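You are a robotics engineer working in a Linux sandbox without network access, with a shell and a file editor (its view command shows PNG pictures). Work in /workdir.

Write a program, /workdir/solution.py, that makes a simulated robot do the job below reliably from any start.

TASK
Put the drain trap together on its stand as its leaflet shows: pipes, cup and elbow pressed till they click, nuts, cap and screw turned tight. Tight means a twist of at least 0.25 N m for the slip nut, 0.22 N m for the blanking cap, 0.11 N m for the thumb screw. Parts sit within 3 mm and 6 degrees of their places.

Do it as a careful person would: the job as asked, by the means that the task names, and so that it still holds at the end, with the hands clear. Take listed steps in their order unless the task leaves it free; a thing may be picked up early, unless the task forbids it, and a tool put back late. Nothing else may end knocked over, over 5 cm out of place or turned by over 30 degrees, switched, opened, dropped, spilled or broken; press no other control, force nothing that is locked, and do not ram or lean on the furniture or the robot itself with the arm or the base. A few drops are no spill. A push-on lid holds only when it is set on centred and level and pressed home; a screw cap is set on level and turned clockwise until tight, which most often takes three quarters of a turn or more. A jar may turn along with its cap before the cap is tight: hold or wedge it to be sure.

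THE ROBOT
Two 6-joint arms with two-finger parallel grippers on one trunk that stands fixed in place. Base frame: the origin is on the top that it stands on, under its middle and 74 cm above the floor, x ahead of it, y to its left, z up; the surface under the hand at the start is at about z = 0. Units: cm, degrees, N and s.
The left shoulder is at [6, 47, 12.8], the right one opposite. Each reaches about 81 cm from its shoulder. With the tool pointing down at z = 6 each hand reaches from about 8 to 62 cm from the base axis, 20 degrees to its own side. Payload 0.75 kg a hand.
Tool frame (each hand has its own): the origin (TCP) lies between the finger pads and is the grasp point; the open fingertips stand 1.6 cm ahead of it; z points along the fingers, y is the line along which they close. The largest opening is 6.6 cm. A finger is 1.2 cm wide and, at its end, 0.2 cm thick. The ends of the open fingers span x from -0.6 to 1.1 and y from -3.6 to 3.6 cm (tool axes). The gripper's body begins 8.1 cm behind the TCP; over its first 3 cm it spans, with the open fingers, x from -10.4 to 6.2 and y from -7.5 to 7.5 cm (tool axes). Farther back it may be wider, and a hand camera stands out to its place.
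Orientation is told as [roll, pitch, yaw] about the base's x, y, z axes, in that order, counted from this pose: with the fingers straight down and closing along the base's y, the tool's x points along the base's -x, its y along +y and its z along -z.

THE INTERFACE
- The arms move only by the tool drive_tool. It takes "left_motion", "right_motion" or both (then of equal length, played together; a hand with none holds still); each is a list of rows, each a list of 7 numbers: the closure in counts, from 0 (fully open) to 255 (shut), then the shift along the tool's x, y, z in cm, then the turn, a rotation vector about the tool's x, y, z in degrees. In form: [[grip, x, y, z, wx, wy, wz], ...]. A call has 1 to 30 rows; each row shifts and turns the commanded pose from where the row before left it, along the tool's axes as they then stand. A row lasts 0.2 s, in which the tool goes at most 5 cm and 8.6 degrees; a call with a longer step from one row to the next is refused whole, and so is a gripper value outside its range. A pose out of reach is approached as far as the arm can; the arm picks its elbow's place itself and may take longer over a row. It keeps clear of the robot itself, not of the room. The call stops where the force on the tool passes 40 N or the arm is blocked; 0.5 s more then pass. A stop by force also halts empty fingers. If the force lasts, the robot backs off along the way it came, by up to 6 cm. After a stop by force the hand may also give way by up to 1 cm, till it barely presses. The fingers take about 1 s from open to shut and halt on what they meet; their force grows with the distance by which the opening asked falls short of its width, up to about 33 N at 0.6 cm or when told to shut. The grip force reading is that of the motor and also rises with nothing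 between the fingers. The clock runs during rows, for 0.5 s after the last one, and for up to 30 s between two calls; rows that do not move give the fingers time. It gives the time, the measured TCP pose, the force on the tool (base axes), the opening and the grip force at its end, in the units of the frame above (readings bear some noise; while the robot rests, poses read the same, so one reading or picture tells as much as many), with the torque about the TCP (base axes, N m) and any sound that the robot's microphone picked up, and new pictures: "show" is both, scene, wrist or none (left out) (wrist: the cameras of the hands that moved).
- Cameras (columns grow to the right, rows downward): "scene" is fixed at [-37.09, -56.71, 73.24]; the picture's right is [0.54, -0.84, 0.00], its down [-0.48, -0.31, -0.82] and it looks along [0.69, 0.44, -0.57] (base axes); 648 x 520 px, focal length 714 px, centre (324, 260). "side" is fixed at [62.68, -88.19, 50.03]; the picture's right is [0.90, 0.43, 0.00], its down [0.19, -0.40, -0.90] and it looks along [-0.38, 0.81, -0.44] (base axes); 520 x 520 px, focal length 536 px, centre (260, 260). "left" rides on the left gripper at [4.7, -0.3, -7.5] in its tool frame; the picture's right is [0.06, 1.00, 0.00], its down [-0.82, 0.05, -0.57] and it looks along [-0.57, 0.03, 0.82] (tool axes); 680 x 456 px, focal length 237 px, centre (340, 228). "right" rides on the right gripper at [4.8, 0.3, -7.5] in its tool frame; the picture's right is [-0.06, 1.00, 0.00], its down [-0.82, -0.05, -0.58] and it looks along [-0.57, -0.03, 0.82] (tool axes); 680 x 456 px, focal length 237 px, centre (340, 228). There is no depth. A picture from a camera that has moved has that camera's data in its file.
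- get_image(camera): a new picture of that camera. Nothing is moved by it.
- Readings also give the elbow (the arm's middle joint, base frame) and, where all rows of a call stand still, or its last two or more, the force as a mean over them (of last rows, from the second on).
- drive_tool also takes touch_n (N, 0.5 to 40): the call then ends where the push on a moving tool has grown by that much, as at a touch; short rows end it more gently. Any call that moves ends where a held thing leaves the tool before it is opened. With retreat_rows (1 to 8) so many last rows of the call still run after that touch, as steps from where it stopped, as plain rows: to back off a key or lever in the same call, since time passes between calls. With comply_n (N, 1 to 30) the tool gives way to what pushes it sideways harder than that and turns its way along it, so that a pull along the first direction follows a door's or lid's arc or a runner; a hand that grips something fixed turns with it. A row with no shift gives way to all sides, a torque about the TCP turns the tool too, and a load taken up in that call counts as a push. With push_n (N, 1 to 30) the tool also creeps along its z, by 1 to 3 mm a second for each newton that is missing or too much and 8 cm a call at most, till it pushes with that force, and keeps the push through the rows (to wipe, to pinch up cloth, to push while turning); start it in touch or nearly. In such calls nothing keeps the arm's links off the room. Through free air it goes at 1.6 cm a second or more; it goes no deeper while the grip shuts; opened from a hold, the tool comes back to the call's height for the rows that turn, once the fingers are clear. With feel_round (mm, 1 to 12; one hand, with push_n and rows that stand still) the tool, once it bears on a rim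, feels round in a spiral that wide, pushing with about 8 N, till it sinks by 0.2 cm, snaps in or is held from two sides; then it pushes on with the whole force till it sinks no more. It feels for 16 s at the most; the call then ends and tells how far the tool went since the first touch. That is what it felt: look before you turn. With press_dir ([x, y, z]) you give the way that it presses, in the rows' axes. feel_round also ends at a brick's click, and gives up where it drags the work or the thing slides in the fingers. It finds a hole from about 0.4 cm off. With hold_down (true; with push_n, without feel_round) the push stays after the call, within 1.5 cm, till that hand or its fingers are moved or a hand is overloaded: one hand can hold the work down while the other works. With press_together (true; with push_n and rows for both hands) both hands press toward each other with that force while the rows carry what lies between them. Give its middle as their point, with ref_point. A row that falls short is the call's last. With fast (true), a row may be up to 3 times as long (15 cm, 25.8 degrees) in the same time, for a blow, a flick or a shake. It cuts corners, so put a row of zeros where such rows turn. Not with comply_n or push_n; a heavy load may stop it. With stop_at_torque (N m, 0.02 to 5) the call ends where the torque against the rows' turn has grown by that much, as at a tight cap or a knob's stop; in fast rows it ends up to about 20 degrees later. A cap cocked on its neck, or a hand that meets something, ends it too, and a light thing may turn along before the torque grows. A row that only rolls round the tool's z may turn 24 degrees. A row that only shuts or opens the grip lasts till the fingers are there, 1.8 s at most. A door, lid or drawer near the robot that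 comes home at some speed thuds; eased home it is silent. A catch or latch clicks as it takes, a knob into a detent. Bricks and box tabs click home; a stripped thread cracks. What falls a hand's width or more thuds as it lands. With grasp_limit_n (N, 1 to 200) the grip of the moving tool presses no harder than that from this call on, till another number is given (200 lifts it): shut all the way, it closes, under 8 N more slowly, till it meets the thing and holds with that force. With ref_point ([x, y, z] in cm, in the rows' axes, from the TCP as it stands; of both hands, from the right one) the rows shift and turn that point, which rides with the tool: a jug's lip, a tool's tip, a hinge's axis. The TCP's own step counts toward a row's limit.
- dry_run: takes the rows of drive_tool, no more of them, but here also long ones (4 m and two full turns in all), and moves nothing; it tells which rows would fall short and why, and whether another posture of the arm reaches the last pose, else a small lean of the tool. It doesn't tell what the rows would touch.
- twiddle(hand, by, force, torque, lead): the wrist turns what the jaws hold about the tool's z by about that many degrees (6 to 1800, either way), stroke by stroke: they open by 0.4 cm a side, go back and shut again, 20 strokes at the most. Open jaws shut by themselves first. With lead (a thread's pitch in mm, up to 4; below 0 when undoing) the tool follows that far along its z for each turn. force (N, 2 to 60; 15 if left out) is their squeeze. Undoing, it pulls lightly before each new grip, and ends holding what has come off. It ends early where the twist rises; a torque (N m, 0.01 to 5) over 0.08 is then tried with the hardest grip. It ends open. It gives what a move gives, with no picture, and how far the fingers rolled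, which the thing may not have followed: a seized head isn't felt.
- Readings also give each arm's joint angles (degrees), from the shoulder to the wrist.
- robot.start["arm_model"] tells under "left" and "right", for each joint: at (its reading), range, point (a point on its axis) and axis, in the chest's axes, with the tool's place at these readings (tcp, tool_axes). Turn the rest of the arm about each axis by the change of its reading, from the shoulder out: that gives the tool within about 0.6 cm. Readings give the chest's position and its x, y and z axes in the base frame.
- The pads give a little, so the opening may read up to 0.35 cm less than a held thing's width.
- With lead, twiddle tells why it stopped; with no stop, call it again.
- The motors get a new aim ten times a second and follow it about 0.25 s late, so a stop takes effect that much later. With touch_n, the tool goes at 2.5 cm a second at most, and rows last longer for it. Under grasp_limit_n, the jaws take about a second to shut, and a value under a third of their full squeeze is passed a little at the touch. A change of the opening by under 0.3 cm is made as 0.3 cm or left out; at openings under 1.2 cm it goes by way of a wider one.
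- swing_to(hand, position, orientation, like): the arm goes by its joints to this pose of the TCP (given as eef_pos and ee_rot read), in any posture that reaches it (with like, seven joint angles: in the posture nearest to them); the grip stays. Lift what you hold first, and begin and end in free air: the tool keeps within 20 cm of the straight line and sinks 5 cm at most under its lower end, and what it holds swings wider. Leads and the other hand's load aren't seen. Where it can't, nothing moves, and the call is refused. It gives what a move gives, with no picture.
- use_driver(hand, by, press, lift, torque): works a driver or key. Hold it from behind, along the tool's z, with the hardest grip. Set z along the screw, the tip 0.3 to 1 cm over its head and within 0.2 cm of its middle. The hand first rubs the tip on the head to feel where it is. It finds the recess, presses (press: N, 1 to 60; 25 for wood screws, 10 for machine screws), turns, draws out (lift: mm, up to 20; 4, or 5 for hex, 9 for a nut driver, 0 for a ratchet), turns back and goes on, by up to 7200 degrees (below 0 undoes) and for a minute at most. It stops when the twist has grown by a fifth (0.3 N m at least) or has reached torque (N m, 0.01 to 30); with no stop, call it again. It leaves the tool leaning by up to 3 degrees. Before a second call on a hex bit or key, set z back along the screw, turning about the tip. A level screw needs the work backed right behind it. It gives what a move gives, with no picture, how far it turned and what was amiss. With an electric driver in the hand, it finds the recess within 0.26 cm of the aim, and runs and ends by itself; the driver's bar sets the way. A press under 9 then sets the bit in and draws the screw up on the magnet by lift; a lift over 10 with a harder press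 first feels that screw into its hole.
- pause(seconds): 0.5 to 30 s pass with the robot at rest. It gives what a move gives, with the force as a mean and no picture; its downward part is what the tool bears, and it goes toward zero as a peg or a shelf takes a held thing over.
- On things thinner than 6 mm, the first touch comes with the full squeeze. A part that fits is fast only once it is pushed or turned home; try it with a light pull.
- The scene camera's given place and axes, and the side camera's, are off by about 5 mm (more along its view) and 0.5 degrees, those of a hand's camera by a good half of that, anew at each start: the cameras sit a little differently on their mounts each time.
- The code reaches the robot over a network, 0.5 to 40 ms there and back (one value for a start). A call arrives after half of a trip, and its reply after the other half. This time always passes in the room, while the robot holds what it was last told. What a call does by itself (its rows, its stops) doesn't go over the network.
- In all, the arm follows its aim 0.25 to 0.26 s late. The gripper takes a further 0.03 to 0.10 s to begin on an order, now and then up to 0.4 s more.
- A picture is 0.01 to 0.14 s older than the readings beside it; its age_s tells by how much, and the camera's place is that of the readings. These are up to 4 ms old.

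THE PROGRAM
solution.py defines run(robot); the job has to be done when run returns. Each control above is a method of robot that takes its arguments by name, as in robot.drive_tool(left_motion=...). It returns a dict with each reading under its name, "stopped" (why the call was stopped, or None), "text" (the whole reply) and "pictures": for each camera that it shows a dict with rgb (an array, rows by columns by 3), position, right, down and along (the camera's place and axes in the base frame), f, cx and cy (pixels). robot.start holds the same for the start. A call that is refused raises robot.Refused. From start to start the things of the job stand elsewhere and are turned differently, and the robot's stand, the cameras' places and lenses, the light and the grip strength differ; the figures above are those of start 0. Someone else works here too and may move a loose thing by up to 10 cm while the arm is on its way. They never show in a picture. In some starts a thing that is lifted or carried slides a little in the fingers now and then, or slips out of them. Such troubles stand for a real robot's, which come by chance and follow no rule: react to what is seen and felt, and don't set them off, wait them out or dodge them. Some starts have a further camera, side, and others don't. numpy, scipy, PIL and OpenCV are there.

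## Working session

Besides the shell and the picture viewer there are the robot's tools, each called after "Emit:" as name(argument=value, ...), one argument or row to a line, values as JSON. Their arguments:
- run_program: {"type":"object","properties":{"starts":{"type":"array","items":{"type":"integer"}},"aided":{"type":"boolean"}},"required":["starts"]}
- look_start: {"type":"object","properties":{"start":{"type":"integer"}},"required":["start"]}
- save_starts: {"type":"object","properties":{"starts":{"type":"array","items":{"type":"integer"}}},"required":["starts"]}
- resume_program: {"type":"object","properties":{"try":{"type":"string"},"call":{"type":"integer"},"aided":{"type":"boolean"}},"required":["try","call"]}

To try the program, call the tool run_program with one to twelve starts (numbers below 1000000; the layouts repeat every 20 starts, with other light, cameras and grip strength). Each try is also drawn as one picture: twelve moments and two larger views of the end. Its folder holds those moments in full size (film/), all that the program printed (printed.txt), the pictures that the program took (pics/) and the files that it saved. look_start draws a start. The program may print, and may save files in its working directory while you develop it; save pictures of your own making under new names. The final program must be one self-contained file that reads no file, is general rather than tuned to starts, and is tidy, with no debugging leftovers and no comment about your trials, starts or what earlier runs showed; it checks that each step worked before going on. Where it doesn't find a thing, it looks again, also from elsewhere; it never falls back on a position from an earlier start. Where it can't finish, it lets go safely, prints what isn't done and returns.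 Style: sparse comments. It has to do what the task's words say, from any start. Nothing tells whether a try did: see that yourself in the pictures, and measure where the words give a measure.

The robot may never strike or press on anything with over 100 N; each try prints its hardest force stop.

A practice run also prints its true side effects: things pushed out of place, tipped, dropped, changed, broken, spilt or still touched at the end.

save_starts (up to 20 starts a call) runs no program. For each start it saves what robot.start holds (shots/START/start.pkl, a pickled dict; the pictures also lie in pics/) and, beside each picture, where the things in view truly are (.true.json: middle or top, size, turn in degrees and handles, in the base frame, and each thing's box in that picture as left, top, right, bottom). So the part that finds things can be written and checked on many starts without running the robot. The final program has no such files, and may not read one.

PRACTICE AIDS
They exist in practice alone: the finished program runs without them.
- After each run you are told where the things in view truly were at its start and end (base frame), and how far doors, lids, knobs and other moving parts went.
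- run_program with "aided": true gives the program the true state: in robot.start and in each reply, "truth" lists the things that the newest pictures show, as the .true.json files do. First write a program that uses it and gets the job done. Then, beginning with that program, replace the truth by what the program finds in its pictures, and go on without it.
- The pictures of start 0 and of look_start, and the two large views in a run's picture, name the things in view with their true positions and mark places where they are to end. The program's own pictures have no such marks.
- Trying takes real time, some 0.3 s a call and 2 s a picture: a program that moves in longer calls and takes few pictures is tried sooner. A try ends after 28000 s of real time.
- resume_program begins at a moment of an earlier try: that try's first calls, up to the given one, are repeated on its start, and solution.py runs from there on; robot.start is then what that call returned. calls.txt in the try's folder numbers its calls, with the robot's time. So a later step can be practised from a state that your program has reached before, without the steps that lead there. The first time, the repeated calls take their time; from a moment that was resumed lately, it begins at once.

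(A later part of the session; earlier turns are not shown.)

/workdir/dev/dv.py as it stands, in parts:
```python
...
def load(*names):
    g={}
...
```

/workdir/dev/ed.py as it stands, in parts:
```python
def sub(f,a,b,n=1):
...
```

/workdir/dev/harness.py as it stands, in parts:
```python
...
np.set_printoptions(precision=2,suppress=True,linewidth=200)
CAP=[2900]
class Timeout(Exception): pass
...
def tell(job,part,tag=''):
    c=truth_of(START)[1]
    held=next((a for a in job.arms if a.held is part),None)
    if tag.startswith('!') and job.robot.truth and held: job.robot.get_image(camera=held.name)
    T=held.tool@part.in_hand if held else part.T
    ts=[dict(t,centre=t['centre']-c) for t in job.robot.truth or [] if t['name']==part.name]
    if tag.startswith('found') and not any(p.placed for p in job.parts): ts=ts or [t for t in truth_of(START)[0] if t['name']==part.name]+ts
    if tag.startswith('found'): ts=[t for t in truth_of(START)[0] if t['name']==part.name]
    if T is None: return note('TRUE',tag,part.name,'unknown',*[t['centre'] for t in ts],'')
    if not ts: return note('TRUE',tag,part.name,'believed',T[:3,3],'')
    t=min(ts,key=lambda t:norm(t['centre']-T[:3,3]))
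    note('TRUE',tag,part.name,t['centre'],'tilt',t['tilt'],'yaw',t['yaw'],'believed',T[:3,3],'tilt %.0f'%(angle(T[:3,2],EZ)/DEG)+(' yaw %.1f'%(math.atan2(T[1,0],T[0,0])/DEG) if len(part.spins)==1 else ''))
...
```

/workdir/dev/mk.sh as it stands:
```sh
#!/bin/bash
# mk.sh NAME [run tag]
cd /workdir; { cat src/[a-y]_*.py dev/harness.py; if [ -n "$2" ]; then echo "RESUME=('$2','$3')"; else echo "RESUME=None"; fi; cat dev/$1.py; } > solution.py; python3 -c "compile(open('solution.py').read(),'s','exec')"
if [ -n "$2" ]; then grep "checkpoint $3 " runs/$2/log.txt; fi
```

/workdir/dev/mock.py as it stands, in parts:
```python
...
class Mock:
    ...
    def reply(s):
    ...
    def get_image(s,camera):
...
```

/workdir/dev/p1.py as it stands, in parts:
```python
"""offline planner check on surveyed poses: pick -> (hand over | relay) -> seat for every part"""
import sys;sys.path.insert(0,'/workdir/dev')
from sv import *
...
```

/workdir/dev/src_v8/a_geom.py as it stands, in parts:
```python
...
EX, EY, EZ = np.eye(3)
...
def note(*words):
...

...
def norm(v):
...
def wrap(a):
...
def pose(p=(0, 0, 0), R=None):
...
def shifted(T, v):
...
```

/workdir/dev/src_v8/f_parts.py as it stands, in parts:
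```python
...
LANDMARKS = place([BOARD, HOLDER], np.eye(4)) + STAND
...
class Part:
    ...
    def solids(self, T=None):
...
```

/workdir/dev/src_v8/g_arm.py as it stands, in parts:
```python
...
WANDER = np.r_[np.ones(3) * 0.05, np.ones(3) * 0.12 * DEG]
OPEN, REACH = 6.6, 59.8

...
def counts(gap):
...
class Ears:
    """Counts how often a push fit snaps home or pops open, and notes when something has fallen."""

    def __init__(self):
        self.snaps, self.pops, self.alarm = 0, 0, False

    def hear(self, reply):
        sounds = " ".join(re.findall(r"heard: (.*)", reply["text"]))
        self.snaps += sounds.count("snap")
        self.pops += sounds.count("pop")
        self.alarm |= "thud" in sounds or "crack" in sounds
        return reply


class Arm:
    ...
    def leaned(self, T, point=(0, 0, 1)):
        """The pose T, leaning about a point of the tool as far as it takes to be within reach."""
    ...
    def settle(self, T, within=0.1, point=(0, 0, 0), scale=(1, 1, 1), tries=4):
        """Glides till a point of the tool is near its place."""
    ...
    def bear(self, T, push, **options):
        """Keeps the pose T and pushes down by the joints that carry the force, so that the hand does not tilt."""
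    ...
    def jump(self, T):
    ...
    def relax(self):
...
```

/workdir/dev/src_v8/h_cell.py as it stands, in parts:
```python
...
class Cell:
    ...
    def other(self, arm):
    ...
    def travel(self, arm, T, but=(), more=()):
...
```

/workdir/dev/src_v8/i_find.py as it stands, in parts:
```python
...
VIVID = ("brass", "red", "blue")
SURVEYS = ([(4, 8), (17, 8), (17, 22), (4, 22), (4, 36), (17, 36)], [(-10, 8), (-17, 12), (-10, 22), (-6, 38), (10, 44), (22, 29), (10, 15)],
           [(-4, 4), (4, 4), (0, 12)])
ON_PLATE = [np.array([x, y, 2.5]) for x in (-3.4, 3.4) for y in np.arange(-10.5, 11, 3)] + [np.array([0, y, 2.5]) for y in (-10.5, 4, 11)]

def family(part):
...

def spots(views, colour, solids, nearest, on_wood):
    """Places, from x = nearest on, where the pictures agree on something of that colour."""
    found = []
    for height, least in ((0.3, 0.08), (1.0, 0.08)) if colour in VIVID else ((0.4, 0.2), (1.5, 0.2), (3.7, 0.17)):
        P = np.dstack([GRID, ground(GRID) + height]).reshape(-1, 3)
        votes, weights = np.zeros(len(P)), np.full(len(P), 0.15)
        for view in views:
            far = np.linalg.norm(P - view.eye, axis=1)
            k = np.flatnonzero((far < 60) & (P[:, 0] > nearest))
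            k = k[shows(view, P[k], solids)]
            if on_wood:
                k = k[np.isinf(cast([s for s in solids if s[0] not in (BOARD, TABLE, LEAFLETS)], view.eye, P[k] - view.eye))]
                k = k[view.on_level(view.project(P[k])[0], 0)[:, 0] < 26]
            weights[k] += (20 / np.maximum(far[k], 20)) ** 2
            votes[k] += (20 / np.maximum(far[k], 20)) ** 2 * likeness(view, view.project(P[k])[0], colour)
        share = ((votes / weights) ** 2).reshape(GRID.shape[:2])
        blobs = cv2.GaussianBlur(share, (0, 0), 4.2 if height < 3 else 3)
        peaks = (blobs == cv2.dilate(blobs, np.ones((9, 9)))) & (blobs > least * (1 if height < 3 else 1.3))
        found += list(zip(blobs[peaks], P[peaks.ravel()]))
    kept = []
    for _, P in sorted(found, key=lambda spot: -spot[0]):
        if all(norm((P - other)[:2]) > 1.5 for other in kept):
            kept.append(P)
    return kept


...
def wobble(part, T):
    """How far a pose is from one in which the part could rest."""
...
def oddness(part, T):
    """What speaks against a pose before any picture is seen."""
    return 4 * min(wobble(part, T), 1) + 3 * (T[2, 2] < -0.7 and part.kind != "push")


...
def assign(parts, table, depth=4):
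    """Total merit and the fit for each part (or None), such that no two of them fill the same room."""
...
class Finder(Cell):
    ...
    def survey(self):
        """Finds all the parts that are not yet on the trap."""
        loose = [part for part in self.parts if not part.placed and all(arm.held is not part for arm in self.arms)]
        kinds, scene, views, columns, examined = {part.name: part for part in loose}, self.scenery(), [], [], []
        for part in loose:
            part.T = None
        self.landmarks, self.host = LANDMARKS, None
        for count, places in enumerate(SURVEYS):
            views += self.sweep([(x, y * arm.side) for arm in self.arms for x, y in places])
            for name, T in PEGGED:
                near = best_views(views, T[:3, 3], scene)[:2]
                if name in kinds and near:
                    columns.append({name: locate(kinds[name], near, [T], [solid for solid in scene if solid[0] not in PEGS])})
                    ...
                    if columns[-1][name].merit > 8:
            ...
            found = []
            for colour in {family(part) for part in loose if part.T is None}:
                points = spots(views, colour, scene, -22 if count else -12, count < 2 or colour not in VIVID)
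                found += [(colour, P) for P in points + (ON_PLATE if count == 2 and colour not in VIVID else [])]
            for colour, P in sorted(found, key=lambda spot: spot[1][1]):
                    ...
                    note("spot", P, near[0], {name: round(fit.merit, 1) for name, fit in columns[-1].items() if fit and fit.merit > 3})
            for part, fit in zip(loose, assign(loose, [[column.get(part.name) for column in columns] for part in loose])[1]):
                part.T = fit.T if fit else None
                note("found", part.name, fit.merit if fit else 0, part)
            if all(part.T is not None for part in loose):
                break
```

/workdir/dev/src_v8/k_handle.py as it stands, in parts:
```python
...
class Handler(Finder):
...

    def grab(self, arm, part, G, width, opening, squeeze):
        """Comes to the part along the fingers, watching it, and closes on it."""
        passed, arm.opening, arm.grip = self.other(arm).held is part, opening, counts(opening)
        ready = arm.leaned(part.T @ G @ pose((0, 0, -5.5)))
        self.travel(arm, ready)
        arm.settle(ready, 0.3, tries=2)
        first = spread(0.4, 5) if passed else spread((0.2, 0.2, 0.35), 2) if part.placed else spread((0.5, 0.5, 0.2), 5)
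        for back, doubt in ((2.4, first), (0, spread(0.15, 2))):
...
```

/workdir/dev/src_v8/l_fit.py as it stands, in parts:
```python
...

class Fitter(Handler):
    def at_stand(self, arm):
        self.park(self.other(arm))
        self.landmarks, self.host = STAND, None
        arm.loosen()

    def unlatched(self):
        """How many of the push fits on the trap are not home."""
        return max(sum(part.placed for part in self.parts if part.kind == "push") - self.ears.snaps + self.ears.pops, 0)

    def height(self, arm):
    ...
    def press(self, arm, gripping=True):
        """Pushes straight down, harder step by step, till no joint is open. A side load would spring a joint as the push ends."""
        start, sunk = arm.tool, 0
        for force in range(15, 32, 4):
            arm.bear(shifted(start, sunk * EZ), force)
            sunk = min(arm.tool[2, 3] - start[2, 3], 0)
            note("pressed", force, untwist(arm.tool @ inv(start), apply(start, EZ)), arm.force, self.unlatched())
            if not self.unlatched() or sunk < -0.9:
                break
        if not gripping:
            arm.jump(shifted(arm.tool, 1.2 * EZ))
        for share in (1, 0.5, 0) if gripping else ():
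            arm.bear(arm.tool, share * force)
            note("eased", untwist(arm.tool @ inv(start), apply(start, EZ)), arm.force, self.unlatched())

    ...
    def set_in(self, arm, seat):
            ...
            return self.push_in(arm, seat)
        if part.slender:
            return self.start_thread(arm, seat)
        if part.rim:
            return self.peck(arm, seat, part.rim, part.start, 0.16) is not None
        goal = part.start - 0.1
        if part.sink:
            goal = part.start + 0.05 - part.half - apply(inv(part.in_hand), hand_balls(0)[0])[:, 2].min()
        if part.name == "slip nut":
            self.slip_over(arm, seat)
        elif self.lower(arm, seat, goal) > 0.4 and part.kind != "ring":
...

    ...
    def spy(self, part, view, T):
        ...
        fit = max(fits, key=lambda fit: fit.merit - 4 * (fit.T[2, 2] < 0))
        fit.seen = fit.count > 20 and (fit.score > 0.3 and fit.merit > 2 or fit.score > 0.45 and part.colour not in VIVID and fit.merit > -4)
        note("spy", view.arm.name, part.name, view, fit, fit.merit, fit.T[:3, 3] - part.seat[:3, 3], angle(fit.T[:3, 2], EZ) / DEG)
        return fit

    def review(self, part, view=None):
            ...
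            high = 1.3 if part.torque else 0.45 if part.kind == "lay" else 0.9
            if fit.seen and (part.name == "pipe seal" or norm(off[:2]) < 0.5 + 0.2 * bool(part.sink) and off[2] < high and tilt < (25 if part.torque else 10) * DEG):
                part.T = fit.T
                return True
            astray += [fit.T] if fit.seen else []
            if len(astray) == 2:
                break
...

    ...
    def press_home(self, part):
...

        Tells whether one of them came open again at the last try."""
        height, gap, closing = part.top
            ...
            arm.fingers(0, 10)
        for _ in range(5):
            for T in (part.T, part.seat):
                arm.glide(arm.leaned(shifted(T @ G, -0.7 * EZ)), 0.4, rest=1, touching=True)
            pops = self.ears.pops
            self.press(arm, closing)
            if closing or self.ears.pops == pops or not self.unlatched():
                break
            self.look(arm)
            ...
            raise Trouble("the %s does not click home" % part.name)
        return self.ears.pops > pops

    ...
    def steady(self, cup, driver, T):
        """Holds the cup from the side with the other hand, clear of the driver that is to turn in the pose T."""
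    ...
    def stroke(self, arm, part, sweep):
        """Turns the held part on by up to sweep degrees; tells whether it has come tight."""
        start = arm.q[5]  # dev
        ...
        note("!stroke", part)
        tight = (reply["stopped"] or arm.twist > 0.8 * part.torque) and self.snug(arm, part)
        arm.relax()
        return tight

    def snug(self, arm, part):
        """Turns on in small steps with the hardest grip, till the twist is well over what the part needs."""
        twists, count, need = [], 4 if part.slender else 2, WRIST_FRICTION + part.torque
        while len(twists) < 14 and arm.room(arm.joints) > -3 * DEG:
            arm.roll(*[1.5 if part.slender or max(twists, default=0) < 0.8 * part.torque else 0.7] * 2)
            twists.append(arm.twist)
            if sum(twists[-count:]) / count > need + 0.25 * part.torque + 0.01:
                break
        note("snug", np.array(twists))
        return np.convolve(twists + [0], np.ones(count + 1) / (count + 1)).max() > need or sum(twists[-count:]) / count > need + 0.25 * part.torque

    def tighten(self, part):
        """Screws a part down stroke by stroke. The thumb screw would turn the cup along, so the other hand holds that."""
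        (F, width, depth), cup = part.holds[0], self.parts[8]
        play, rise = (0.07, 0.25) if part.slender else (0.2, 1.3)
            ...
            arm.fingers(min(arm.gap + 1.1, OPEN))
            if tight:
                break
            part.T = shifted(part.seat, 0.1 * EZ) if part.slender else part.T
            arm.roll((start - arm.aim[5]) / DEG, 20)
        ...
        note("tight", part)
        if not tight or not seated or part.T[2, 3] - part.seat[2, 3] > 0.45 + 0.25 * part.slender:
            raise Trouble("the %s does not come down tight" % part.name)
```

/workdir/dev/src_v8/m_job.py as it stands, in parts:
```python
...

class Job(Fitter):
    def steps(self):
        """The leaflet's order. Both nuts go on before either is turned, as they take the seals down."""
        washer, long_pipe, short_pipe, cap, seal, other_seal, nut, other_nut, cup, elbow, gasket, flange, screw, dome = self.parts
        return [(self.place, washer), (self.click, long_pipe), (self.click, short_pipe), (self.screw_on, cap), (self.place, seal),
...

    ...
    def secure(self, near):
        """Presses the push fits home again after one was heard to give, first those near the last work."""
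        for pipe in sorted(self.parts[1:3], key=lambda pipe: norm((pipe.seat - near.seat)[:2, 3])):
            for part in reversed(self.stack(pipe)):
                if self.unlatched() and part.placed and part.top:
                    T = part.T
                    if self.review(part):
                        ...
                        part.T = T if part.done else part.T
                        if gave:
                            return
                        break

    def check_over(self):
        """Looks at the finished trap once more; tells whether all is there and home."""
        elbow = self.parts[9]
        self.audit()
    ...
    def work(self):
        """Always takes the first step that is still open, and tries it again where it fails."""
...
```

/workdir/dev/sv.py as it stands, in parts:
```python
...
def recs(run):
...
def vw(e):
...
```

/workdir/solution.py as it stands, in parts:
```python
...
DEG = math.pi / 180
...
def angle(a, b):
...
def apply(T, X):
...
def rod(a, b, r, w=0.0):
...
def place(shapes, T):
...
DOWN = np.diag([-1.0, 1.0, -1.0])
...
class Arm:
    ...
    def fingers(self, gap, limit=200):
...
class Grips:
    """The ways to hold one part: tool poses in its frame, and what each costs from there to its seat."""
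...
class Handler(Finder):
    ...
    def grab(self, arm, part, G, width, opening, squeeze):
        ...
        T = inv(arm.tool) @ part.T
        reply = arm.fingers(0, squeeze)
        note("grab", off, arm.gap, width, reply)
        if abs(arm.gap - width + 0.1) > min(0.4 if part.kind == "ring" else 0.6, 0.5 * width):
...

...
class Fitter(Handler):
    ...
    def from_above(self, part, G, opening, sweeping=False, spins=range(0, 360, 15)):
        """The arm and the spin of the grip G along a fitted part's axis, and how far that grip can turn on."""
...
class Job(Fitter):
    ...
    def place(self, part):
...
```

```bash
cd /workdir; cat > /tmp/e1.py <<'E'
import sys;sys.path.insert(0,'/workdir/dev')
from ed import *
sub('g','OPEN, REACH = 6.6, 59.8','OPEN, REACH = 6.6, 59.35')
sub('g','''    """Counts how often a push fit snaps home or pops open, and notes when something has fallen."""

    def __init__(self):
        self.snaps, self.pops, self.alarm = 0, 0, False

    def hear(self, reply):
        sounds = " ".join(re.findall(r"heard: (.*)", reply["text"]))
        self.snaps += sounds.count("snap")
        self.pops += sounds.count("pop")
        self.alarm |= "thud" in sounds or "crack" in sounds
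        return reply
''','''    """Counts the push fits that have snapped home and not popped open again, and notes when something has fallen."""

    def __init__(self):
        self.latched, self.most, self.alarm = 0, 0, False

    def hear(self, reply):
        for sound in re.findall("snap|pop|thud|crack", " ".join(re.findall(r"heard: (.*)", reply["text"]))):
            self.latched += (sound == "snap") - (sound == "pop")
            self.most = max(self.most, self.latched)
            self.alarm |= sound in ("thud", "crack")
        return reply
''')
sub('l','''        return max(sum(part.placed for part in self.parts if part.kind == "push") - self.ears.snaps + self.ears.pops, 0)
''','''        count = sum(part.placed for part in self.parts if part.kind == "push") - self.ears.latched
        self.unheard = min(self.unheard, count)
        return count - self.unheard
''')
sub('l','''class Fitter(Handler):
    def at_stand''','''class Fitter(Handler):
    unheard = 0

    def at_stand''')
sub('l','''        for force in range(15, 32, 4):
            arm.bear(shifted(start, sunk * EZ), force)
''','''        for force in range(15, 28 if arm.held else 32, 4):
            stopped = arm.bear(shifted(start, sunk * EZ), force)["stopped"]
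''')
sub('l','''            if not self.unlatched() or sunk < -0.9:
                break
        if not gripping:
            arm.jump(shifted(arm.tool, 1.2 * EZ))
        for share in (1, 0.5, 0) if gripping else ():
''','''            if stopped or not self.unlatched() or sunk < -0.9:
                break
        if not gripping:
            return arm.jump(shifted(arm.tool, 1.2 * EZ))
        for share in (0,) if stopped else (1, 0.5, 0):
''')
sub('l','''        fit.seen = fit.count > 20 and (fit.score > 0.3 and fit.merit > 2 or fit.score > 0.45 and part.colour not in VIVID and fit.merit > -4)
''','''        covered = any(other.placed and other.host is part and other.sink for other in self.parts[10:])
        fit.seen = fit.count > 20 and (fit.score > 0.3 and fit.merit > 2 or fit.score > 0.45 and part.colour not in VIVID and (covered or fit.merit > -4))
''')
sub('l','''        covered = any(other.placed and other.host is part and other.sink for other in self.parts[10:])
''','''        covered = part is self.parts[8] and self.parts[10].placed    # the gasket hides the cup's colour
''')
sub('l','''norm(off[:2]) < 0.5 + 0.2 * bool(part.sink) and off[2] < high and tilt''','''norm(off[:2]) < 0.5 + 0.2 * bool(part.sink) and -0.65 < off[2] < high and tilt''')
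sub('l','''            astray += [fit.T] if fit.seen else []
''','''            astray += [fit.T] if fit.seen and (off[2] > -0.65 or norm(off[:2]) > 1) else []
''')
sub('l','''        Tells whether one of them came open again at the last try."""''','''        Tells whether one that was home has been left open."""''')
sub('l','''        for _ in range(5):
            for T in (part.T, part.seat):''','''        self.ears.most = self.ears.latched
        for _ in range(5):
            for T in (part.T, part.seat):''')
sub('l','''            pops = self.ears.pops
            self.press(arm, closing)
            if closing or self.ears.pops == pops or not self.unlatched():
''','''            self.press(arm, closing)
            if closing or self.ears.latched == self.ears.most:
''')
sub('l','return self.ears.pops > pops','return self.ears.latched < self.ears.most')
sub('l','''        """Turns the held part on by up to sweep degrees; tells whether it has come tight."""''','''        """Turns the held part on by up to sweep degrees; tells how sure it is to be tight, from 0 to 1."""''')
sub('l','''        tight = (reply["stopped"] or arm.twist > 0.8 * part.torque) and self.snug(arm, part)
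        arm.relax()
        return tight
''','''        sure = self.snug(arm, part) if reply["stopped"] or arm.twist > 0.8 * part.torque else 0
        arm.relax()
        return sure
''')
sub('l','''        """Turns on in small steps with the hardest grip, till the twist is well over what the part needs."""''',
'''        """Turns on in small steps with the hardest grip, till the twist is well over what the part needs.

        A twist that is barely enough, or that falls off again, has to be found more than once."""''')
sub('l','''            if sum(twists[-count:]) / count > need + 0.25 * part.torque + 0.01:
                break
        note("snug", np.array(twists))
        return np.convolve(twists + [0], np.ones(count + 1) / (count + 1)).max() > need or sum(twists[-count:]) / count > need + 0.25 * part.torque
''','''            if sum(twists[-count:]) / count > need + 0.25 * part.torque + 0.01:
                break
        note("snug", np.array(twists))
        if sum(twists[-count:]) / count > need + 0.25 * part.torque:
            return 1
        means = np.convolve(twists + [0], np.ones(count + 1) / (count + 1))
        return 0.5 if means[len(twists) - 1] > need else 0.25 * (means.max() > need)
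''')
sub('l','''        if part.slender:
            self.steady(cup, arm, arm.leaned(part.T @ G))
        self.grab(arm, part, G, width, opening, 200)
        for _ in range(int((1500 if part.slender else 2400) / sweep) + 3):
            start = arm.q[5]
            tight = self.stroke(arm, part, sweep)
''','''        if part.slender:
            self.get_ready(arm, part.T @ G, opening)
            self.steady(cup, arm, arm.leaned(part.T @ G))
        self.grab(arm, part, G, width, opening, 200)
        sure = 0
        for _ in range(int((1500 if part.slender else 2400) / sweep) + 4):
            start = arm.q[5]
            sure += self.stroke(arm, part, sweep)
''')
sub('l','''            if tight:
                break
            part.T = shifted''','''            if sure >= 1:
                break
            part.T = shifted''')
sub('l','if not tight or not seated or','if sure < 1 or not seated or')
sub('k','''    def grab(self, arm, part, G, width, opening, squeeze):
        """Comes to the part along the fingers, watching it, and closes on it."""
        passed, arm.opening, arm.grip = self.other(arm).held is part, opening, counts(opening)
        ready = arm.leaned(part.T @ G @ pose((0, 0, -5.5)))
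        self.travel(arm, ready)
        arm.settle(ready, 0.3, tries=2)
''','''    def get_ready(self, arm, T, opening):
        """Brings the open fingers to a little way before the pose T."""
        arm.opening, arm.grip = opening, counts(opening)
        ready = arm.leaned(T @ pose((0, 0, -5.5)))
        self.travel(arm, ready)
        arm.settle(ready, 0.3, tries=2)

    def grab(self, arm, part, G, width, opening, squeeze):
        """Comes to the part along the fingers, watching it, and closes on it."""
        passed = self.other(arm).held is part
        self.get_ready(arm, part.T @ G, opening)
''')
sub('m','''class Job(Fitter):
    def steps''','''class Job(Fitter):
    vain = 0

    def steps''')
sub('m','''        """Presses the push fits home again after one was heard to give, first those near the last work."""
''','''        """Presses the push fits home again after one was heard to give, first those near the last work.

        Where round after round of the hardest push brings no click, the joint has clicked unheard."""
        before, rounds, self.vain = self.unlatched(), self.vain + 1, 0
''')
sub('m','''                        if gave:
                            return
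                        break
''','''                        if gave:
                            return
                        break
        if self.unlatched() == before:
            self.vain = rounds % 3
            self.unheard += before * (rounds == 3)
''')
sub('i','''    return 4 * min(wobble(part, T), 1) + 3 * (T[2, 2] < -0.7 and part.kind != "push")''','''    return 4 * min(wobble(part, T), 1) + 3 * (T[2, 2] < -0.7 and part.kind != "push") + 9 * (T[2, 3] > part.size + 2)''')
sub('i','''ON_PLATE = [np.array([x, y, 2.5]) for x in (-3.4, 3.4) for y in np.arange(-10.5, 11, 3)] + [np.array([0, y, 2.5]) for y in (-10.5, 4, 11)]''',
'''BY_PLATE = np.array([(x, y, 2.2) for x in (-6.6, -3.4, 0, 3.4, 6.6) for y in np.arange(-13.5, 14, 3) if x or abs(y) > 10 or y == 4.5])''')
sub('i','points + (ON_PLATE if count','points + (list(BY_PLATE) if count')
sub('i','''            for part, fit in zip(loose, assign(loose, [[column.get(part.name) for column in columns] for part in loose])[1]):
''','''            fits = assign(loose, [[column.get(part.name) for column in columns] for part in loose])[1]
            for part, fit in zip(loose, fits):
''')
sub('i','''            if all(part.T is not None for part in loose):
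                break''','''            doubtful = [part for part, fit in zip(loose, fits) if not fit or fit.merit < 5]
            if not doubtful:
                break''')
sub('i','''for colour in {family(part) for part in loose if part.T is None}:''','''for colour in {family(part) for part in doubtful}:''')
sub('i','''        self.landmarks, self.host = LANDMARKS, None
        for count, places in enumerate(SURVEYS):''','''        self.landmarks, self.host, doubtful = LANDMARKS, None, loose
        for count, places in enumerate(SURVEYS):''')
E
python3 /tmp/e1.py; cat dev/ed.py; dev/mk.sh x10; cd dev; python3 steady_test.py
```

```text
def sub(f,a,b,n=1):
    f='/workdir/'+(f if '/' in f else [p for p in __import__('glob').glob('/workdir/src/'+f+'_*')][0][9:])
    s=open(f).read();assert a in s,(f,a);open(f,'w').write(s.replace(a,b,n))
32.3 -5.5 right 255 lean 0.0
steady left 0.7319336719792985 50 [-42.0, 38.0, 80.0, -94.0, 78.0, -62.0] [1.91]
   z [-0.5  -0.87 -0.03] elbow [-9.26 37.   32.92] wrist [10.41 19.11 19.03] free [0.2]
!steady
27.3 -5.5 right 255 lean 0.0
steady left 0.7249242636390276 49 [-46.0, 38.0, 80.0, -91.0, 84.0, -62.0] [1.93]
   z [-0.64 -0.77 -0.03] elbow [-5.2  36.03 32.93] wrist [13.39 17.03 19.03] free [0.2]
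!steady
32.3 -0.5 left 255 lean 6.0
steady right 1.471352324702936 8 [44.0, 16.0, 100.0, 81.0, 51.0, 73.0] [1.21]
   z [-0.16  0.91 -0.39] elbow [-16.01 -36.71  39.89] wrist [  3.41 -18.25  26.4 ] free [0.03]
!steady
32.3 4.5 left 255 lean 0.0
steady right 1.5035884316658266 7 [48.0, 23.0, 91.0, 79.0, 47.0, 79.0] [0.53]
   z [-0.16  0.91 -0.39] elbow [-14.96 -38.81  38.22] wrist [  3.41 -18.25  26.4 ] free [0.03]
!steady
33.5 -0.5 left 255 lean 7.5
steady right 1.4567084584710295 7 [42.0, 18.0, 98.0, 80.0, 52.0, 74.0] [1.35]
   z [-0.16  0.91 -0.39] elbow [-16.51 -36.45  39.51] wrist [  3.41 -18.25  26.4 ] free [0.03]
!steady
27.3 4.5 left 255 lean 0.0
steady right 1.6170498924870278 8 [53.0, 17.0, 99.0, 84.0, 42.0, 76.0] [0.53]
   z [-0.16  0.91 -0.39] elbow [-12.63 -39.83  39.71] wrist [  3.41 -18.25  26.4 ] free [0.03]
!steady
37.3 -5.5 right 255 lean 5.0
steady left 0.7508495677838295 54 [-40.0, 35.0, 84.0, -101.0, 67.0, -58.0] [1.92]
   z [-0.26 -0.97 -0.03] elbow [-14.44  38.11  33.87] wrist [ 5.39 21.19 19.03] free [0.2]
!steady
```

```bash
cd /workdir/dev; cat > reach_test.py <<'E'
import sys,os,numpy as np,time
from mock import Mock
os.chdir('/tmp');g={};exec(compile(open('/workdir/solution.py').read(),'s','exec'),g);globals().update(g)
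g['note']=lambda *a:None
for sx,sy in((32.3,-5.5),(32.3,-.5),(33.6,-.5),(32.3,4.5)):
  for R in(59.8,59.35):
    g['REACH']=R
    job=Job(Mock(7));base=pose((-sx,-sy,0));feet=[rod(a.shoulder*[1,1,0],a.shoulder*[1,1,.2],11) for a in job.arms]
    job.fixed=job.fixed+place([rod((0,0,0),(0,0,12),7),rod((0,0,6),(-22,0,60),4)]+feet,base)
    for a in job.arms: a.state[6:9]=apply(base,a.shoulder)
    out=[]
    for p in job.parts:
        G=Grips(job,p);s='%s %s%.1f'%(p.name.split()[-1],G.fitter.name[0],G.outlook[G.fitter].min())
        p.T,p.placed,p.done=p.seat.copy(),True,True
        if p.top:
            h,gap,c=p.top;arm,T,_=job.from_above(p,pose((0,0,h-p.half+2.15),DOWN)@pose((-.33,0,0)),gap+.3);s+='/%.0f'%(angle(arm.leaned(p.T@T)[:3,2],-EZ)/DEG)
        out.append(s)
    print(sx,sy,R,' '.join(out))
E
python3 reach_test.py
```

```text
32.3 -5.5 59.8 washer l0.3 pipe r0.2/0 pipe r0.1/0 cap l0.2 seal r0.1 seal r0.1 nut r0.1 nut r0.1 cup r0.3/0 elbow r0.1/0 gasket r0.2 flange r0.8/0 screw r1.3/0 dome r1.3/0
32.3 -5.5 59.35 washer l0.3 pipe r0.2/0 pipe r0.1/0 cap l0.2 seal r0.1 seal r0.1 nut r0.1 nut r0.1 cup r0.3/0 elbow r0.1/0 gasket r0.2 flange r0.8/0 screw r1.3/0 dome r1.3/2
32.3 -0.5 59.8 washer l0.3 pipe l0.5/0 pipe r0.1/0 cap l0.1 seal l0.6 seal r0.1 nut l0.8 nut r0.1 cup l1.5/2 elbow r0.1/0 gasket l1.4 flange l2.5/4 screw l4.6/8 dome l3.4/10
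32.3 -0.5 59.35 washer l0.3 pipe l0.5/0 pipe r0.1/0 cap l0.1 seal l0.6 seal r0.1 nut l0.8 nut r0.1 cup l1.5/4 elbow r0.1/0 gasket l1.4 flange l2.4/5 screw l4.5/10 dome l3.4/10
33.6 -0.5 59.8 washer l0.2 pipe l0.7/0 pipe r0.1/0 cap l0.1 seal l0.8 seal r0.1 nut l0.9 nut r0.1 cup l2.0/4 elbow r0.1/0 gasket l1.9 flange l3.2/5 screw l5.5/10 dome l3.6/11
33.6 -0.5 59.35 washer l0.2 pipe l0.7/2 pipe r0.1/0 cap l0.1 seal l0.8 seal r0.1 nut l0.9 nut r0.1 cup l1.9/6 elbow r0.1/0 gasket l1.9 flange l3.2/6 screw l5.6/11 dome l3.6/12
32.3 4.5 59.8 washer l0.2 pipe l0.2/0 pipe r0.2/0 cap l0.1 seal l0.1 seal r0.1 nut l0.1 nut r0.2 cup l0.2/0 elbow r0.3/0 gasket l0.1 flange l0.4/0 screw l0.6/0 dome l1.0/0
32.3 4.5 59.35 washer l0.2 pipe l0.2/0 pipe r0.2/0 cap l0.1 seal l0.1 seal r0.1 nut l0.1 nut r0.2 cup l0.2/0 elbow r0.3/0 gasket l0.1 flange l0.4/0 screw l0.6/0 dome l0.9/0
```

```bash
cd /workdir/dev; cat sv.py | head -30; grep -n "spot" ../runs/042_start45/log.txt | awk -F'#' '{split($2,a," "); if (a[1]>930) print}' | cut -c1-90 | head -40; cat ../src/d_hand.py | sed -n 30,57p
```

```text
"""sv.py RUN sel [scale] [crop]: show logged views. sel = comma list of call numbers or a word"""
import sys;sys.path.insert(0,'/workdir/dev')
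from dv import *
G=load('a','b','c','d','e','f')
def recs(run):
    f=open(sorted(glob.glob(f'/workdir/runs/{run}*/views.pkl'),key=len)[0],'rb');out=[]
    while True:
        try: out.append(pickle.load(f))
        except Exception: return out
def vw(e):
    rgb=cv2.imdecode(e['png'],1)
    v=G['View'](dict(rgb=rgb,f=e['f'],cx=e['c'][0]+.5,cy=e['c'][1]+.5),e['T']);v.free=np.unpackbits(e['free'])[:rgb.shape[0]*rgb.shape[1]].reshape(rgb.shape[:2]).copy();v.e=e;v.sure=e['sure'];return v
if __name__=='__main__':
    run,sel=sys.argv[1:3];scale=float(sys.argv[3]) if len(sys.argv)>3 else .7;half=int(sys.argv[4]) if len(sys.argv)>4 else 0
    over=len(sys.argv)<=5
    R=recs(run);R=[e for e in R if (str(e['n']) in sel.split(',') or any(s in ' '.join(e['words']) for s in sel.split(',') if not s.isdigit()))]
    parts=G['make_parts']();ims=[]
    for e in R:
        v=vw(e);sets=[];p=next((p for p in parts if p.name in e['words']),None)
        blk=G['SCREENS']
        sets=[v.edges(G['LANDMARKS'],blk,9.)[0]] if over else []
        crop=None
        if p is not None and e['fit'] is not None:
            if over: sets.append(v.edges(p.solids(e['fit']),(),6.)[0])
            if half: u=v.project(e['fit'][:3,3])[0];crop=(u[0]-half,u[1]-half,u[0]+half,u[1]+half)
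        elif half: u=v.project(G['INLET']+[0,0,3])[0];crop=(u[0]-half,u[1]-half,u[0]+half,u[1]+half)
        ims.append(draw(v,sets,scale,crop))
    cols=max(1,int(1500//ims[0].shape[1]))
    sheet(ims,'/workdir/v/s.png',cols,['%d %s %.2f %.2f'%(e['n'],' '.join(e['words'])[:22],e['sure'],e['score']) for e in R])
506:#934 spot [  5.2 -42.4   3.7] sure 0.00 {}
507:#936 spot [  4.8 -35.2   0.4] sure 0.84 {}
508:#938 spot [ 22.  -16.4   3.7] sure 0.84 {'strainer dome': np.float64(31.9)}
509:#940 spot [ 23.6 -15.6   0.4] sure 0.84 {'waste flange': np.float64(11.1), 'strainer d
510:#942 spot [19.2 -4.4  1.5] sure 0.46 {'waste flange': np.float64(45.1), 'strainer dome
511:#944 spot [22.8  4.   0.3] sure 0.60 {'thumb screw': np.float64(13.3)}
512:#947 spot [22.8  8.8  3.7] sure 0.66 {}
513:#949 spot [23.2 23.6  3.7] sure 0.00 {}
519:#980 spot [ 24.8 -33.2   1.5] sure 0.00 {}
520:#982 spot [ 22.8 -31.2   3.7] sure 0.00 {}
521:#984 spot [22.8 -6.   3.7] sure 0.52 {}
522:#986 spot [23.2 -0.   3.7] sure 0.48 {}
523:#990 spot [25.2 10.   1.7] sure 0.78 {'strainer dome': np.float64(3.4)}
524:#992 spot [25.2 16.   1.7] sure 0.78 {}
525:#994 spot [23.6 17.6  3.7] sure 0.78 {}
526:#996 spot [23.6 24.8  3.7] sure 0.00 {}
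527:#998 spot [25.2 26.4  1.7] sure 0.00 {}
528:#1000 spot [25.2 35.2  1.7] sure 0.00 {}
529:#1002 spot [23.6 36.   3.7] sure 0.00 {}
530:#1004 spot [23.6 44.8  3.7] sure 0.00 {}
536:#1020 spot [ 24.  -27.6   3.7] sure 0.00 {}
537:#1022 spot [ 23.6 -20.8   3.7] sure 0.00 {}
538:#1024 spot [ -3.4 -10.5   2.5] sure 0.48 {}
539:#1026 spot [  3.4 -10.5   2.5] sure 0.43 {}
540:#1028 spot [  0.  -10.5   2.5] sure 0.48 {}
541:#1030 spot [26.8 -7.6  3.8] sure 0.52 {}
542:#1033 spot [-3.4 -7.5  2.5] sure 0.50 {}
543:#1036 spot [ 3.4 -7.5  2.5] sure 0.49 {}
544:#1039 spot [24.8 -6.4  3.7] sure 0.52 {'waste flange': np.float64(3.5)}
545:#1041 spot [-3.4 -4.5  2.5] sure 0.45 {}
546:#1043 spot [ 3.4 -4.5  2.5] sure 0.49 {}
547:#1045 spot [26.  -4.4  3.3] sure 0.52 {}
548:#1047 spot [-3.4 -1.5  2.5] sure 0.45 {}
549:#1050 spot [ 3.4 -1.5  2.5] sure 0.57 {}
550:#1054 spot [-3.4  1.5  2.5] sure 0.49 {}
551:#1056 spot [3.4 1.5 2.5] sure 0.57 {}
552:#1058 spot [26.8  2.8  4.9] sure 0.73 {}
553:#1060 spot [0.  4.  2.5] sure 0.49 {}
554:#1062 spot [-3.4  4.5  2.5] sure 0.49 {}
555:#1064 spot [3.4 4.5 2.5] sure 0.56 {}
        cv2.fillConvexPoly(view.free, hull, 0)
        cv2.polylines(view.free, [hull], True, 0, 5)
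    view.T = tool @ mount
    return view


# Sections of a finger: z, least and most x, least and most y.
SECTIONS = np.array([(1.56, -0.2, 0.85, 0, 0.2), (0.8, -0.45, 1.05, 0.03, 0.55), (0, -0.65, 1.25, 0.1, 0.85), (-1, -1, 1.45, 0.2, 1.3),
                     (-2, -1.4, 1.65, 0.3, 1.75), (-3.2, -1.8, 2.0, 0.4, 2.25), (-4.7, -2.4, 2.55, 0.55, 2.6), (-6.6, -2.4, 2.4, 0.55, 2.6)])
FINGER = np.array([(x, y, s[0]) for s in SECTIONS for x, y in ((s[1], s[3]), (s[2], s[3]), (s[1], s[4]), (s[2], s[4]),
                                                               ((s[1] + s[2]) / 2, s[4]))])
FINGER_SOLIDS = {side: Hull(FINGER * [1, side, 1]) for side in (-1, 1)}
BODY_SOLIDS = [Box((-2.3, -7.6, -10.6), (2.3, 7.6, -7.6)), Box((-3.6, -2.6, -22), (2.6, 2.6, -10.6)), Box((2.3, -0.8, -9.3), (6.3, 0.8, -7.2)),
               Box((-12.3, -2.3, -15), (-3.6, 2.3, -9.9))]
BODY_BALLS = np.array([(x, y, -9.1, 2.0) for x in (-0.7, 0.7) for y in (-6.2, -4, -2, 0, 2, 4, 6.2)] + [
    (-9.2, 0, -12.4, 3.7), (-4.5, 0, -12.5, 2.4), (5.2, 0, -8.2, 1.3), (3.3, 0, -8.5, 1.1), (-0.7, 0, -12.5, 3.3), (0, 0, -16.5, 3.6),
    (0, 0, -20, 4.2)])


def hand_balls(gap):
    """Centres and radii, with a margin, of balls that cover the hand."""
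    margin = 0.08 + 0.06 * (1.56 - FINGER[:, 2])
    return (np.vstack([finger_points(FINGER, gap, -1), finger_points(FINGER, gap, 1), BODY_BALLS[:, :3]]),
            np.r_[margin, margin, BODY_BALLS[:, 3] + 0.5])


def hand_solids(T, gap):
    return place(BODY_SOLIDS, T) + [(solid, T @ pose((0, side * gap / 2, 0))) for side, solid in FINGER_SOLIDS.items()]
```

```bash
cd /workdir/dev; cat > /tmp/gk.py <<'E'
import sys,os;sys.path.insert(0,'/workdir/dev');os.chdir('/workdir/dev')
import sv,numpy as np,cv2
from dv import load
G=load('a','b','c','d','e','f','g','h','i');sv.G=G
R={e['n']:e for e in sv.recs('042_start45')};parts=G['make_parts']()
V=[]
for n in(1056,1064,1050):
    v=sv.vw(R[n]);v.wood=R[n]['wood'];v.hidden_by=[];V.append(v)
scene=G['LANDMARKS']+G['SCREENS']+G['ROOM']+[s for p in parts[:10] for s in p.solids(p.seat)]
for xy in((6.6,1.5),(6.6,4.5),(3.4,1.5)):
    f=G['locate'](parts[10],V,G['guesses'](parts[10],V[0],np.array(xy))[:8],scene);print(xy,f.merit,f.score,f.T[:3,3],np.degrees(np.arccos(f.T[2,2])))
cv2.imwrite('/workdir/v/s.png',V[0].rgb[...,::-1])
E
python3 /tmp/gk.py
```

```text
(6.6, 1.5) 33.53197544791567 0.647774851682714 [7.036 3.04  1.832] 14.594177372087824
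(6.6, 4.5) 33.60402517947034 0.6478998755429551 [7.035 3.04  1.831] 14.584047193015452
(3.4, 1.5) -5.678162789186707 0.08630451683223792 [2.378 0.961 2.058] 0.04644568923707854
```

View /workdir/v/s.png

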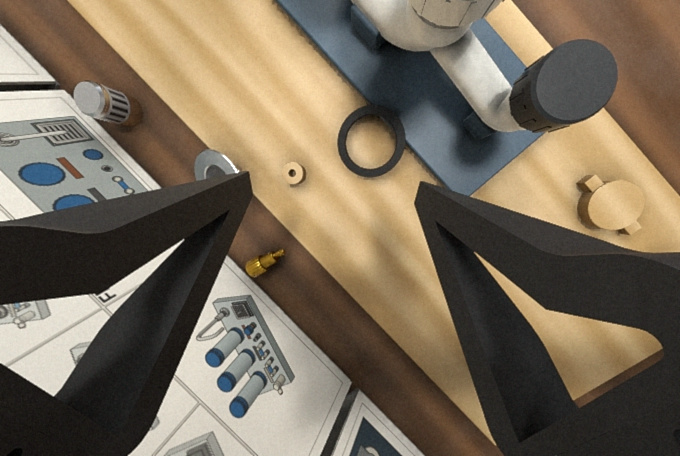

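```bash
cd /workdir; cat > /tmp/e2.py <<'E'
import sys;sys.path.insert(0,'/workdir/dev')
from ed import *
sub('i','''def spots(views, colour, solids, nearest, on_wood):
    """Places, from x = nearest on, where the pictures agree on something of that colour."""
    found = []
''','''def spots(views, colour, solids, keen):
    """Places where the pictures agree on something of that colour; the keener, the less it takes."""
    found, radius = [], 0.4 * np.hypot(*np.mgrid[-8:9, -8:9])
    rim, hole = np.abs(radius - 2.45) < 0.45, radius < 1.6
''')
sub('i','(P[:, 0] > nearest))','(P[:, 0] > (-22 if keen else -12)))')
sub('i','            if on_wood:\n','            if keen < 2 or colour not in VIVID:\n')
sub('i','''        blobs = cv2.GaussianBlur(share, (0, 0), 4.2 if height < 3 else 3)
        peaks = (blobs == cv2.dilate(blobs, np.ones((9, 9)))) & (blobs > least * (1 if height < 3 else 1.3))
        found += list(zip(blobs[peaks], P[peaks.ravel()]))
''','''        blobs = cv2.GaussianBlur(share, (0, 0), 4.2 if height < 3 else 3)
        rings = 0.7 * cv2.filter2D(share, -1, rim / rim.sum() - hole / hole.sum())
        for strength in (blobs, rings) if height == 0.4 else (blobs,):
            peaks = (strength == cv2.dilate(strength, np.ones((9, 9)))) & (strength > least * (1 - 0.25 * keen))
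            found += list(zip(strength[peaks], P[peaks.ravel()]))
''')
sub('i','(3.7, 0.17))','(3.7, 0.22))')
sub('i','spots(views, colour, scene, -22 if count else -12, count < 2 or colour not in VIVID)','spots(views, colour, scene, count)')
E
python3 /tmp/e2.py; cat >> /tmp/gk.py <<'E'
V=[]
for n,e in R.items():
    if 934<=n<=1004 and 'spot' in e['words']:
        v=sv.vw(e);v.wood=e['wood'];v.hidden_by=[];V.append(v)
for keen in(0,1,2):
    S=G['spots'](V,'plain',scene,keen);print(keen,len(S),[s.round(1).tolist() for s in S if s[0]<21])
E
python3 /tmp/gk.py
```

```text
(6.6, 1.5) 33.53197544791567 0.647774851682714 [7.036 3.04  1.832] 14.594177372087824
(6.6, 4.5) 33.60402517947034 0.6478998755429551 [7.035 3.04  1.831] 14.584047193015452
(3.4, 1.5) -5.678162789186707 0.08630451683223792 [2.378 0.961 2.058] 0.04644568923707854
0 24 [[19.2, -4.4, 1.5], [-4.8, -12.0, 4.6], [6.8, 3.2, 1.3]]
1 37 [[19.2, -4.4, 1.5], [-15.2, -40.8, 3.7], [-18.4, -43.2, 1.5], [-4.8, -12.0, 4.6], [6.8, 3.2, 1.3], [-14.8, 32.8, 3.7], [-13.6, -14.0, 0.4], [-11.2, -14.0, 1.5]]
2 52 [[19.2, -4.4, 1.5], [-15.2, -40.8, 3.7], [-18.4, -43.2, 1.5], [-4.8, -12.0, 4.6], [6.8, 3.2, 1.3], [-14.8, 32.8, 3.7], [-13.6, -14.0, 0.4], [-11.2, -14.0, 1.5], [-20.0, -34.4, 0.4], [0.8, -35.2, 0.4], [15.6, -5.2, 1.3], [8.8, 2.4, 1.3], [-18.8, -38.8, 0.4], [2.4, -36.8, 0.4], [-23.2, -40.8, 0.4]]
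```

```bash
cd /workdir; head -30 src/a_geom.py; grep -n "note" src/*.py | grep -v "^\S* *note(" ; grep -n "# dev" src/*.py; python3 -m pyflakes --version; cat > dev/final.py <<'E'
"""builds the tidy solution from src"""
import glob,re,ast,sys
s=''.join(open(f).read() for f in sorted(glob.glob('/workdir/src/[a-y]_*.py')))
s=re.sub(r'def note\(.*?\n\n\n','',s,1,flags=re.S)
s=''.join(l for l in s.splitlines(True) if not l.strip().startswith('note(') and not l.rstrip().endswith('# dev'))
s=s.replace('        reply = arm.fingers(0, squeeze)\n','        arm.fingers(0, squeeze)\n')
t=ast.parse(s)
assert 'note(' not in s
for f in ast.walk(t):
    if isinstance(f,ast.FunctionDef):
        st={n.id for n in ast.walk(f) if isinstance(n,ast.Name) and isinstance(n.ctx,ast.Store)}|{a.arg for a in f.args.args}
        ld={n.id for n in ast.walk(f) if isinstance(n,ast.Name) and isinstance(n.ctx,ast.Load)}
        if st-ld-{'_','self'}: print('unused in',f.name,st-ld-{'_','self'})
names=[n.id for n in ast.walk(t) if isinstance(n,ast.Name) and isinstance(n.ctx,ast.Load)]+[n.attr for n in ast.walk(t) if isinstance(n,ast.Attribute) and isinstance(n.ctx,ast.Load)]
defs=[n.name for n in ast.walk(t) if isinstance(n,(ast.FunctionDef,ast.ClassDef))]+[n.attr for n in ast.walk(t) if isinstance(n,ast.Attribute) and isinstance(n.ctx,ast.Store)]
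defs+=[n.id for b in t.body if isinstance(b,ast.Assign) for n in ast.walk(b) if isinstance(n,ast.Name) and isinstance(n.ctx,ast.Store)]
defs+=[(a.asname or a.name) for b in t.body if isinstance(b,(ast.Import,ast.ImportFrom)) for a in b.names]
print('never used:',sorted(set(defs)-set(names)))
print(len(s.splitlines()),'lines, longest',max(map(len,s.splitlines())))
open(sys.argv[1] if len(sys.argv)>1 else '/workdir/solution.py','w').write(s)
E
python3 dev/final.py /tmp/final.py
```

```text
"""Assembles the drain trap on its stand in the order of its leaflet. Units: cm, radians, N."""
import itertools
import math
import os
import re

for _name in ("OMP_NUM_THREADS", "OPENBLAS_NUM_THREADS"):
    os.environ.setdefault(_name, "1")

import cv2
import numpy as np
from scipy.optimize import linear_sum_assignment
from scipy.spatial import ConvexHull

cv2.setNumThreads(1)
DEG = math.pi / 180
EX, EY, EZ = np.eye(3)
HANDS = ("left", "right")


def note(*words):
    pass


class Trouble(Exception):
    """A step did not work; the caller may try again."""


# ---------------------------------------------------------------- geometry

src/g_arm.py:22:    """Counts the push fits that have snapped home and not popped open again, and notes when something has fallen."""
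src/l_fit.py:200:        """Looks, if need be from several sides, whether a part is on its place, and notes what is found."""
src/l_fit.py:337:        start = arm.q[5]  # dev
unused in edges {'eye'}
never used: ['__init__', 'run', 'wrap']
2325 lines, longest 173
python3.13: No module named pyflakes
/workdir/dev/final.py:4: DeprecationWarning: 'count' is passed as positional argument
  s=re.sub(r'def note\(.*?\n\n\n','',s,1,flags=re.S)
```

```bash
cd /workdir; grep -n "def wrap" -B2 -A4 src/*.py; grep -n "def edges" -A3 src/*.py | cut -c1-170; sed -i 's/,s,1,flags/,s,count=1,flags/' dev/final.py; dev/mk.sh x10; cd dev; (timeout 280 python3 mock2.py 7 0.3 | tail -3) & (timeout 280 python3 mock2.py 2 | tail -3); wait; grep -c "step done" /tmp/mock7/log.txt /tmp/mock2/log.txt; tail -2 /tmp/mock7/log.txt | cut -c1-200
```

```text
src/a_geom.py-45-
src/a_geom.py-46-
src/a_geom.py:47:def wrap(a):
src/a_geom.py-48-    return (a + math.pi) % (2 * math.pi) - math.pi
src/a_geom.py-49-
src/a_geom.py-50-
src/a_geom.py-51-def rot(v):
src/b_shapes.py:54:    def edges(self, eye, step):
src/b_shapes.py-55-        """Points, tangents, outward nudges and weights of the rims and of the outline seen from eye."""
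src/b_shapes.py-56-        parts = []
src/b_shapes.py-57-        for (r, z), out, w in zip(self.a, self.out, self.weight):
--
src/b_shapes.py:100:    def edges(self, eye, step):
src/b_shapes.py-101-        half, parts = (self.high - self.low) / 2, []
src/b_shapes.py-102-        for i, j, k in ((0, 1, 2), (1, 0, 2), (2, 0, 1)):
src/b_shapes.py-103-            n = int(min(max(half[i] / step, 2), 1500))
--
src/c_fit.py:70:    def edges(self, solids, blockers=(), step=3.0):
src/c_fit.py-71-        """The visible edge points of placed shapes: places, tangents and weights."""
src/c_fit.py-72-        found = []
src/c_fit.py-73-        for shape, T in solids:
--
src/c_fit.py:185:def edges_for(shapes, blockers=(), step=3.0):
src/c_fit.py-186-    return lambda view, T: view.edges(place(shapes, T), blockers, step)
--
src/g_arm.py:123:        def edges_of(_, T):
src/g_arm.py-124-            return view.edges(place_all(landmarks, T @ inv(centre)), place_all(blockers, T @ inv(centre)) + near, 4.0)
src/g_arm.py-125-
src/g_arm.py-126-        near = place(self.held.shapes, tool @ self.held.in_hand) if self.held else []
calls 471
Trouble: the long pipe does not lie as it did.
Trouble: the slip nut is not to be seen.
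calls 522
/tmp/mock7/log.txt:16
/tmp/mock2/log.txt:16
   #711 t0 drive_tool : 
#711 END t 0
```

```bash
cd /workdir; python3 - <<'E'
import sys;sys.path.insert(0,'/workdir/dev')
from ed import *
sub('a','''def wrap(a):
    return (a + math.pi) % (2 * math.pi) - math.pi


''','')
sub('dev/harness.py',"held: job.robot.get_image(camera=held.name)","held: job.ears.hear(job.robot.get_image(camera=held.name))")
sub('dev/harness.py',"CAP=[2900]","CAP=[3200]")
E
grep -n "wrap(" src/*.py dev/harness.py; dev/mk.sh x10; cp -r src dev/src_v9; cd dev; timeout 280 python3 mock2.py 4 0.2 | tail -3; grep -c "step done" /tmp/mock4/log.txt
```

```text
Trouble: the strainer dome has slipped out of the fingers.
Trouble: the strainer dome has slipped out of the fingers.
calls 616
16
```

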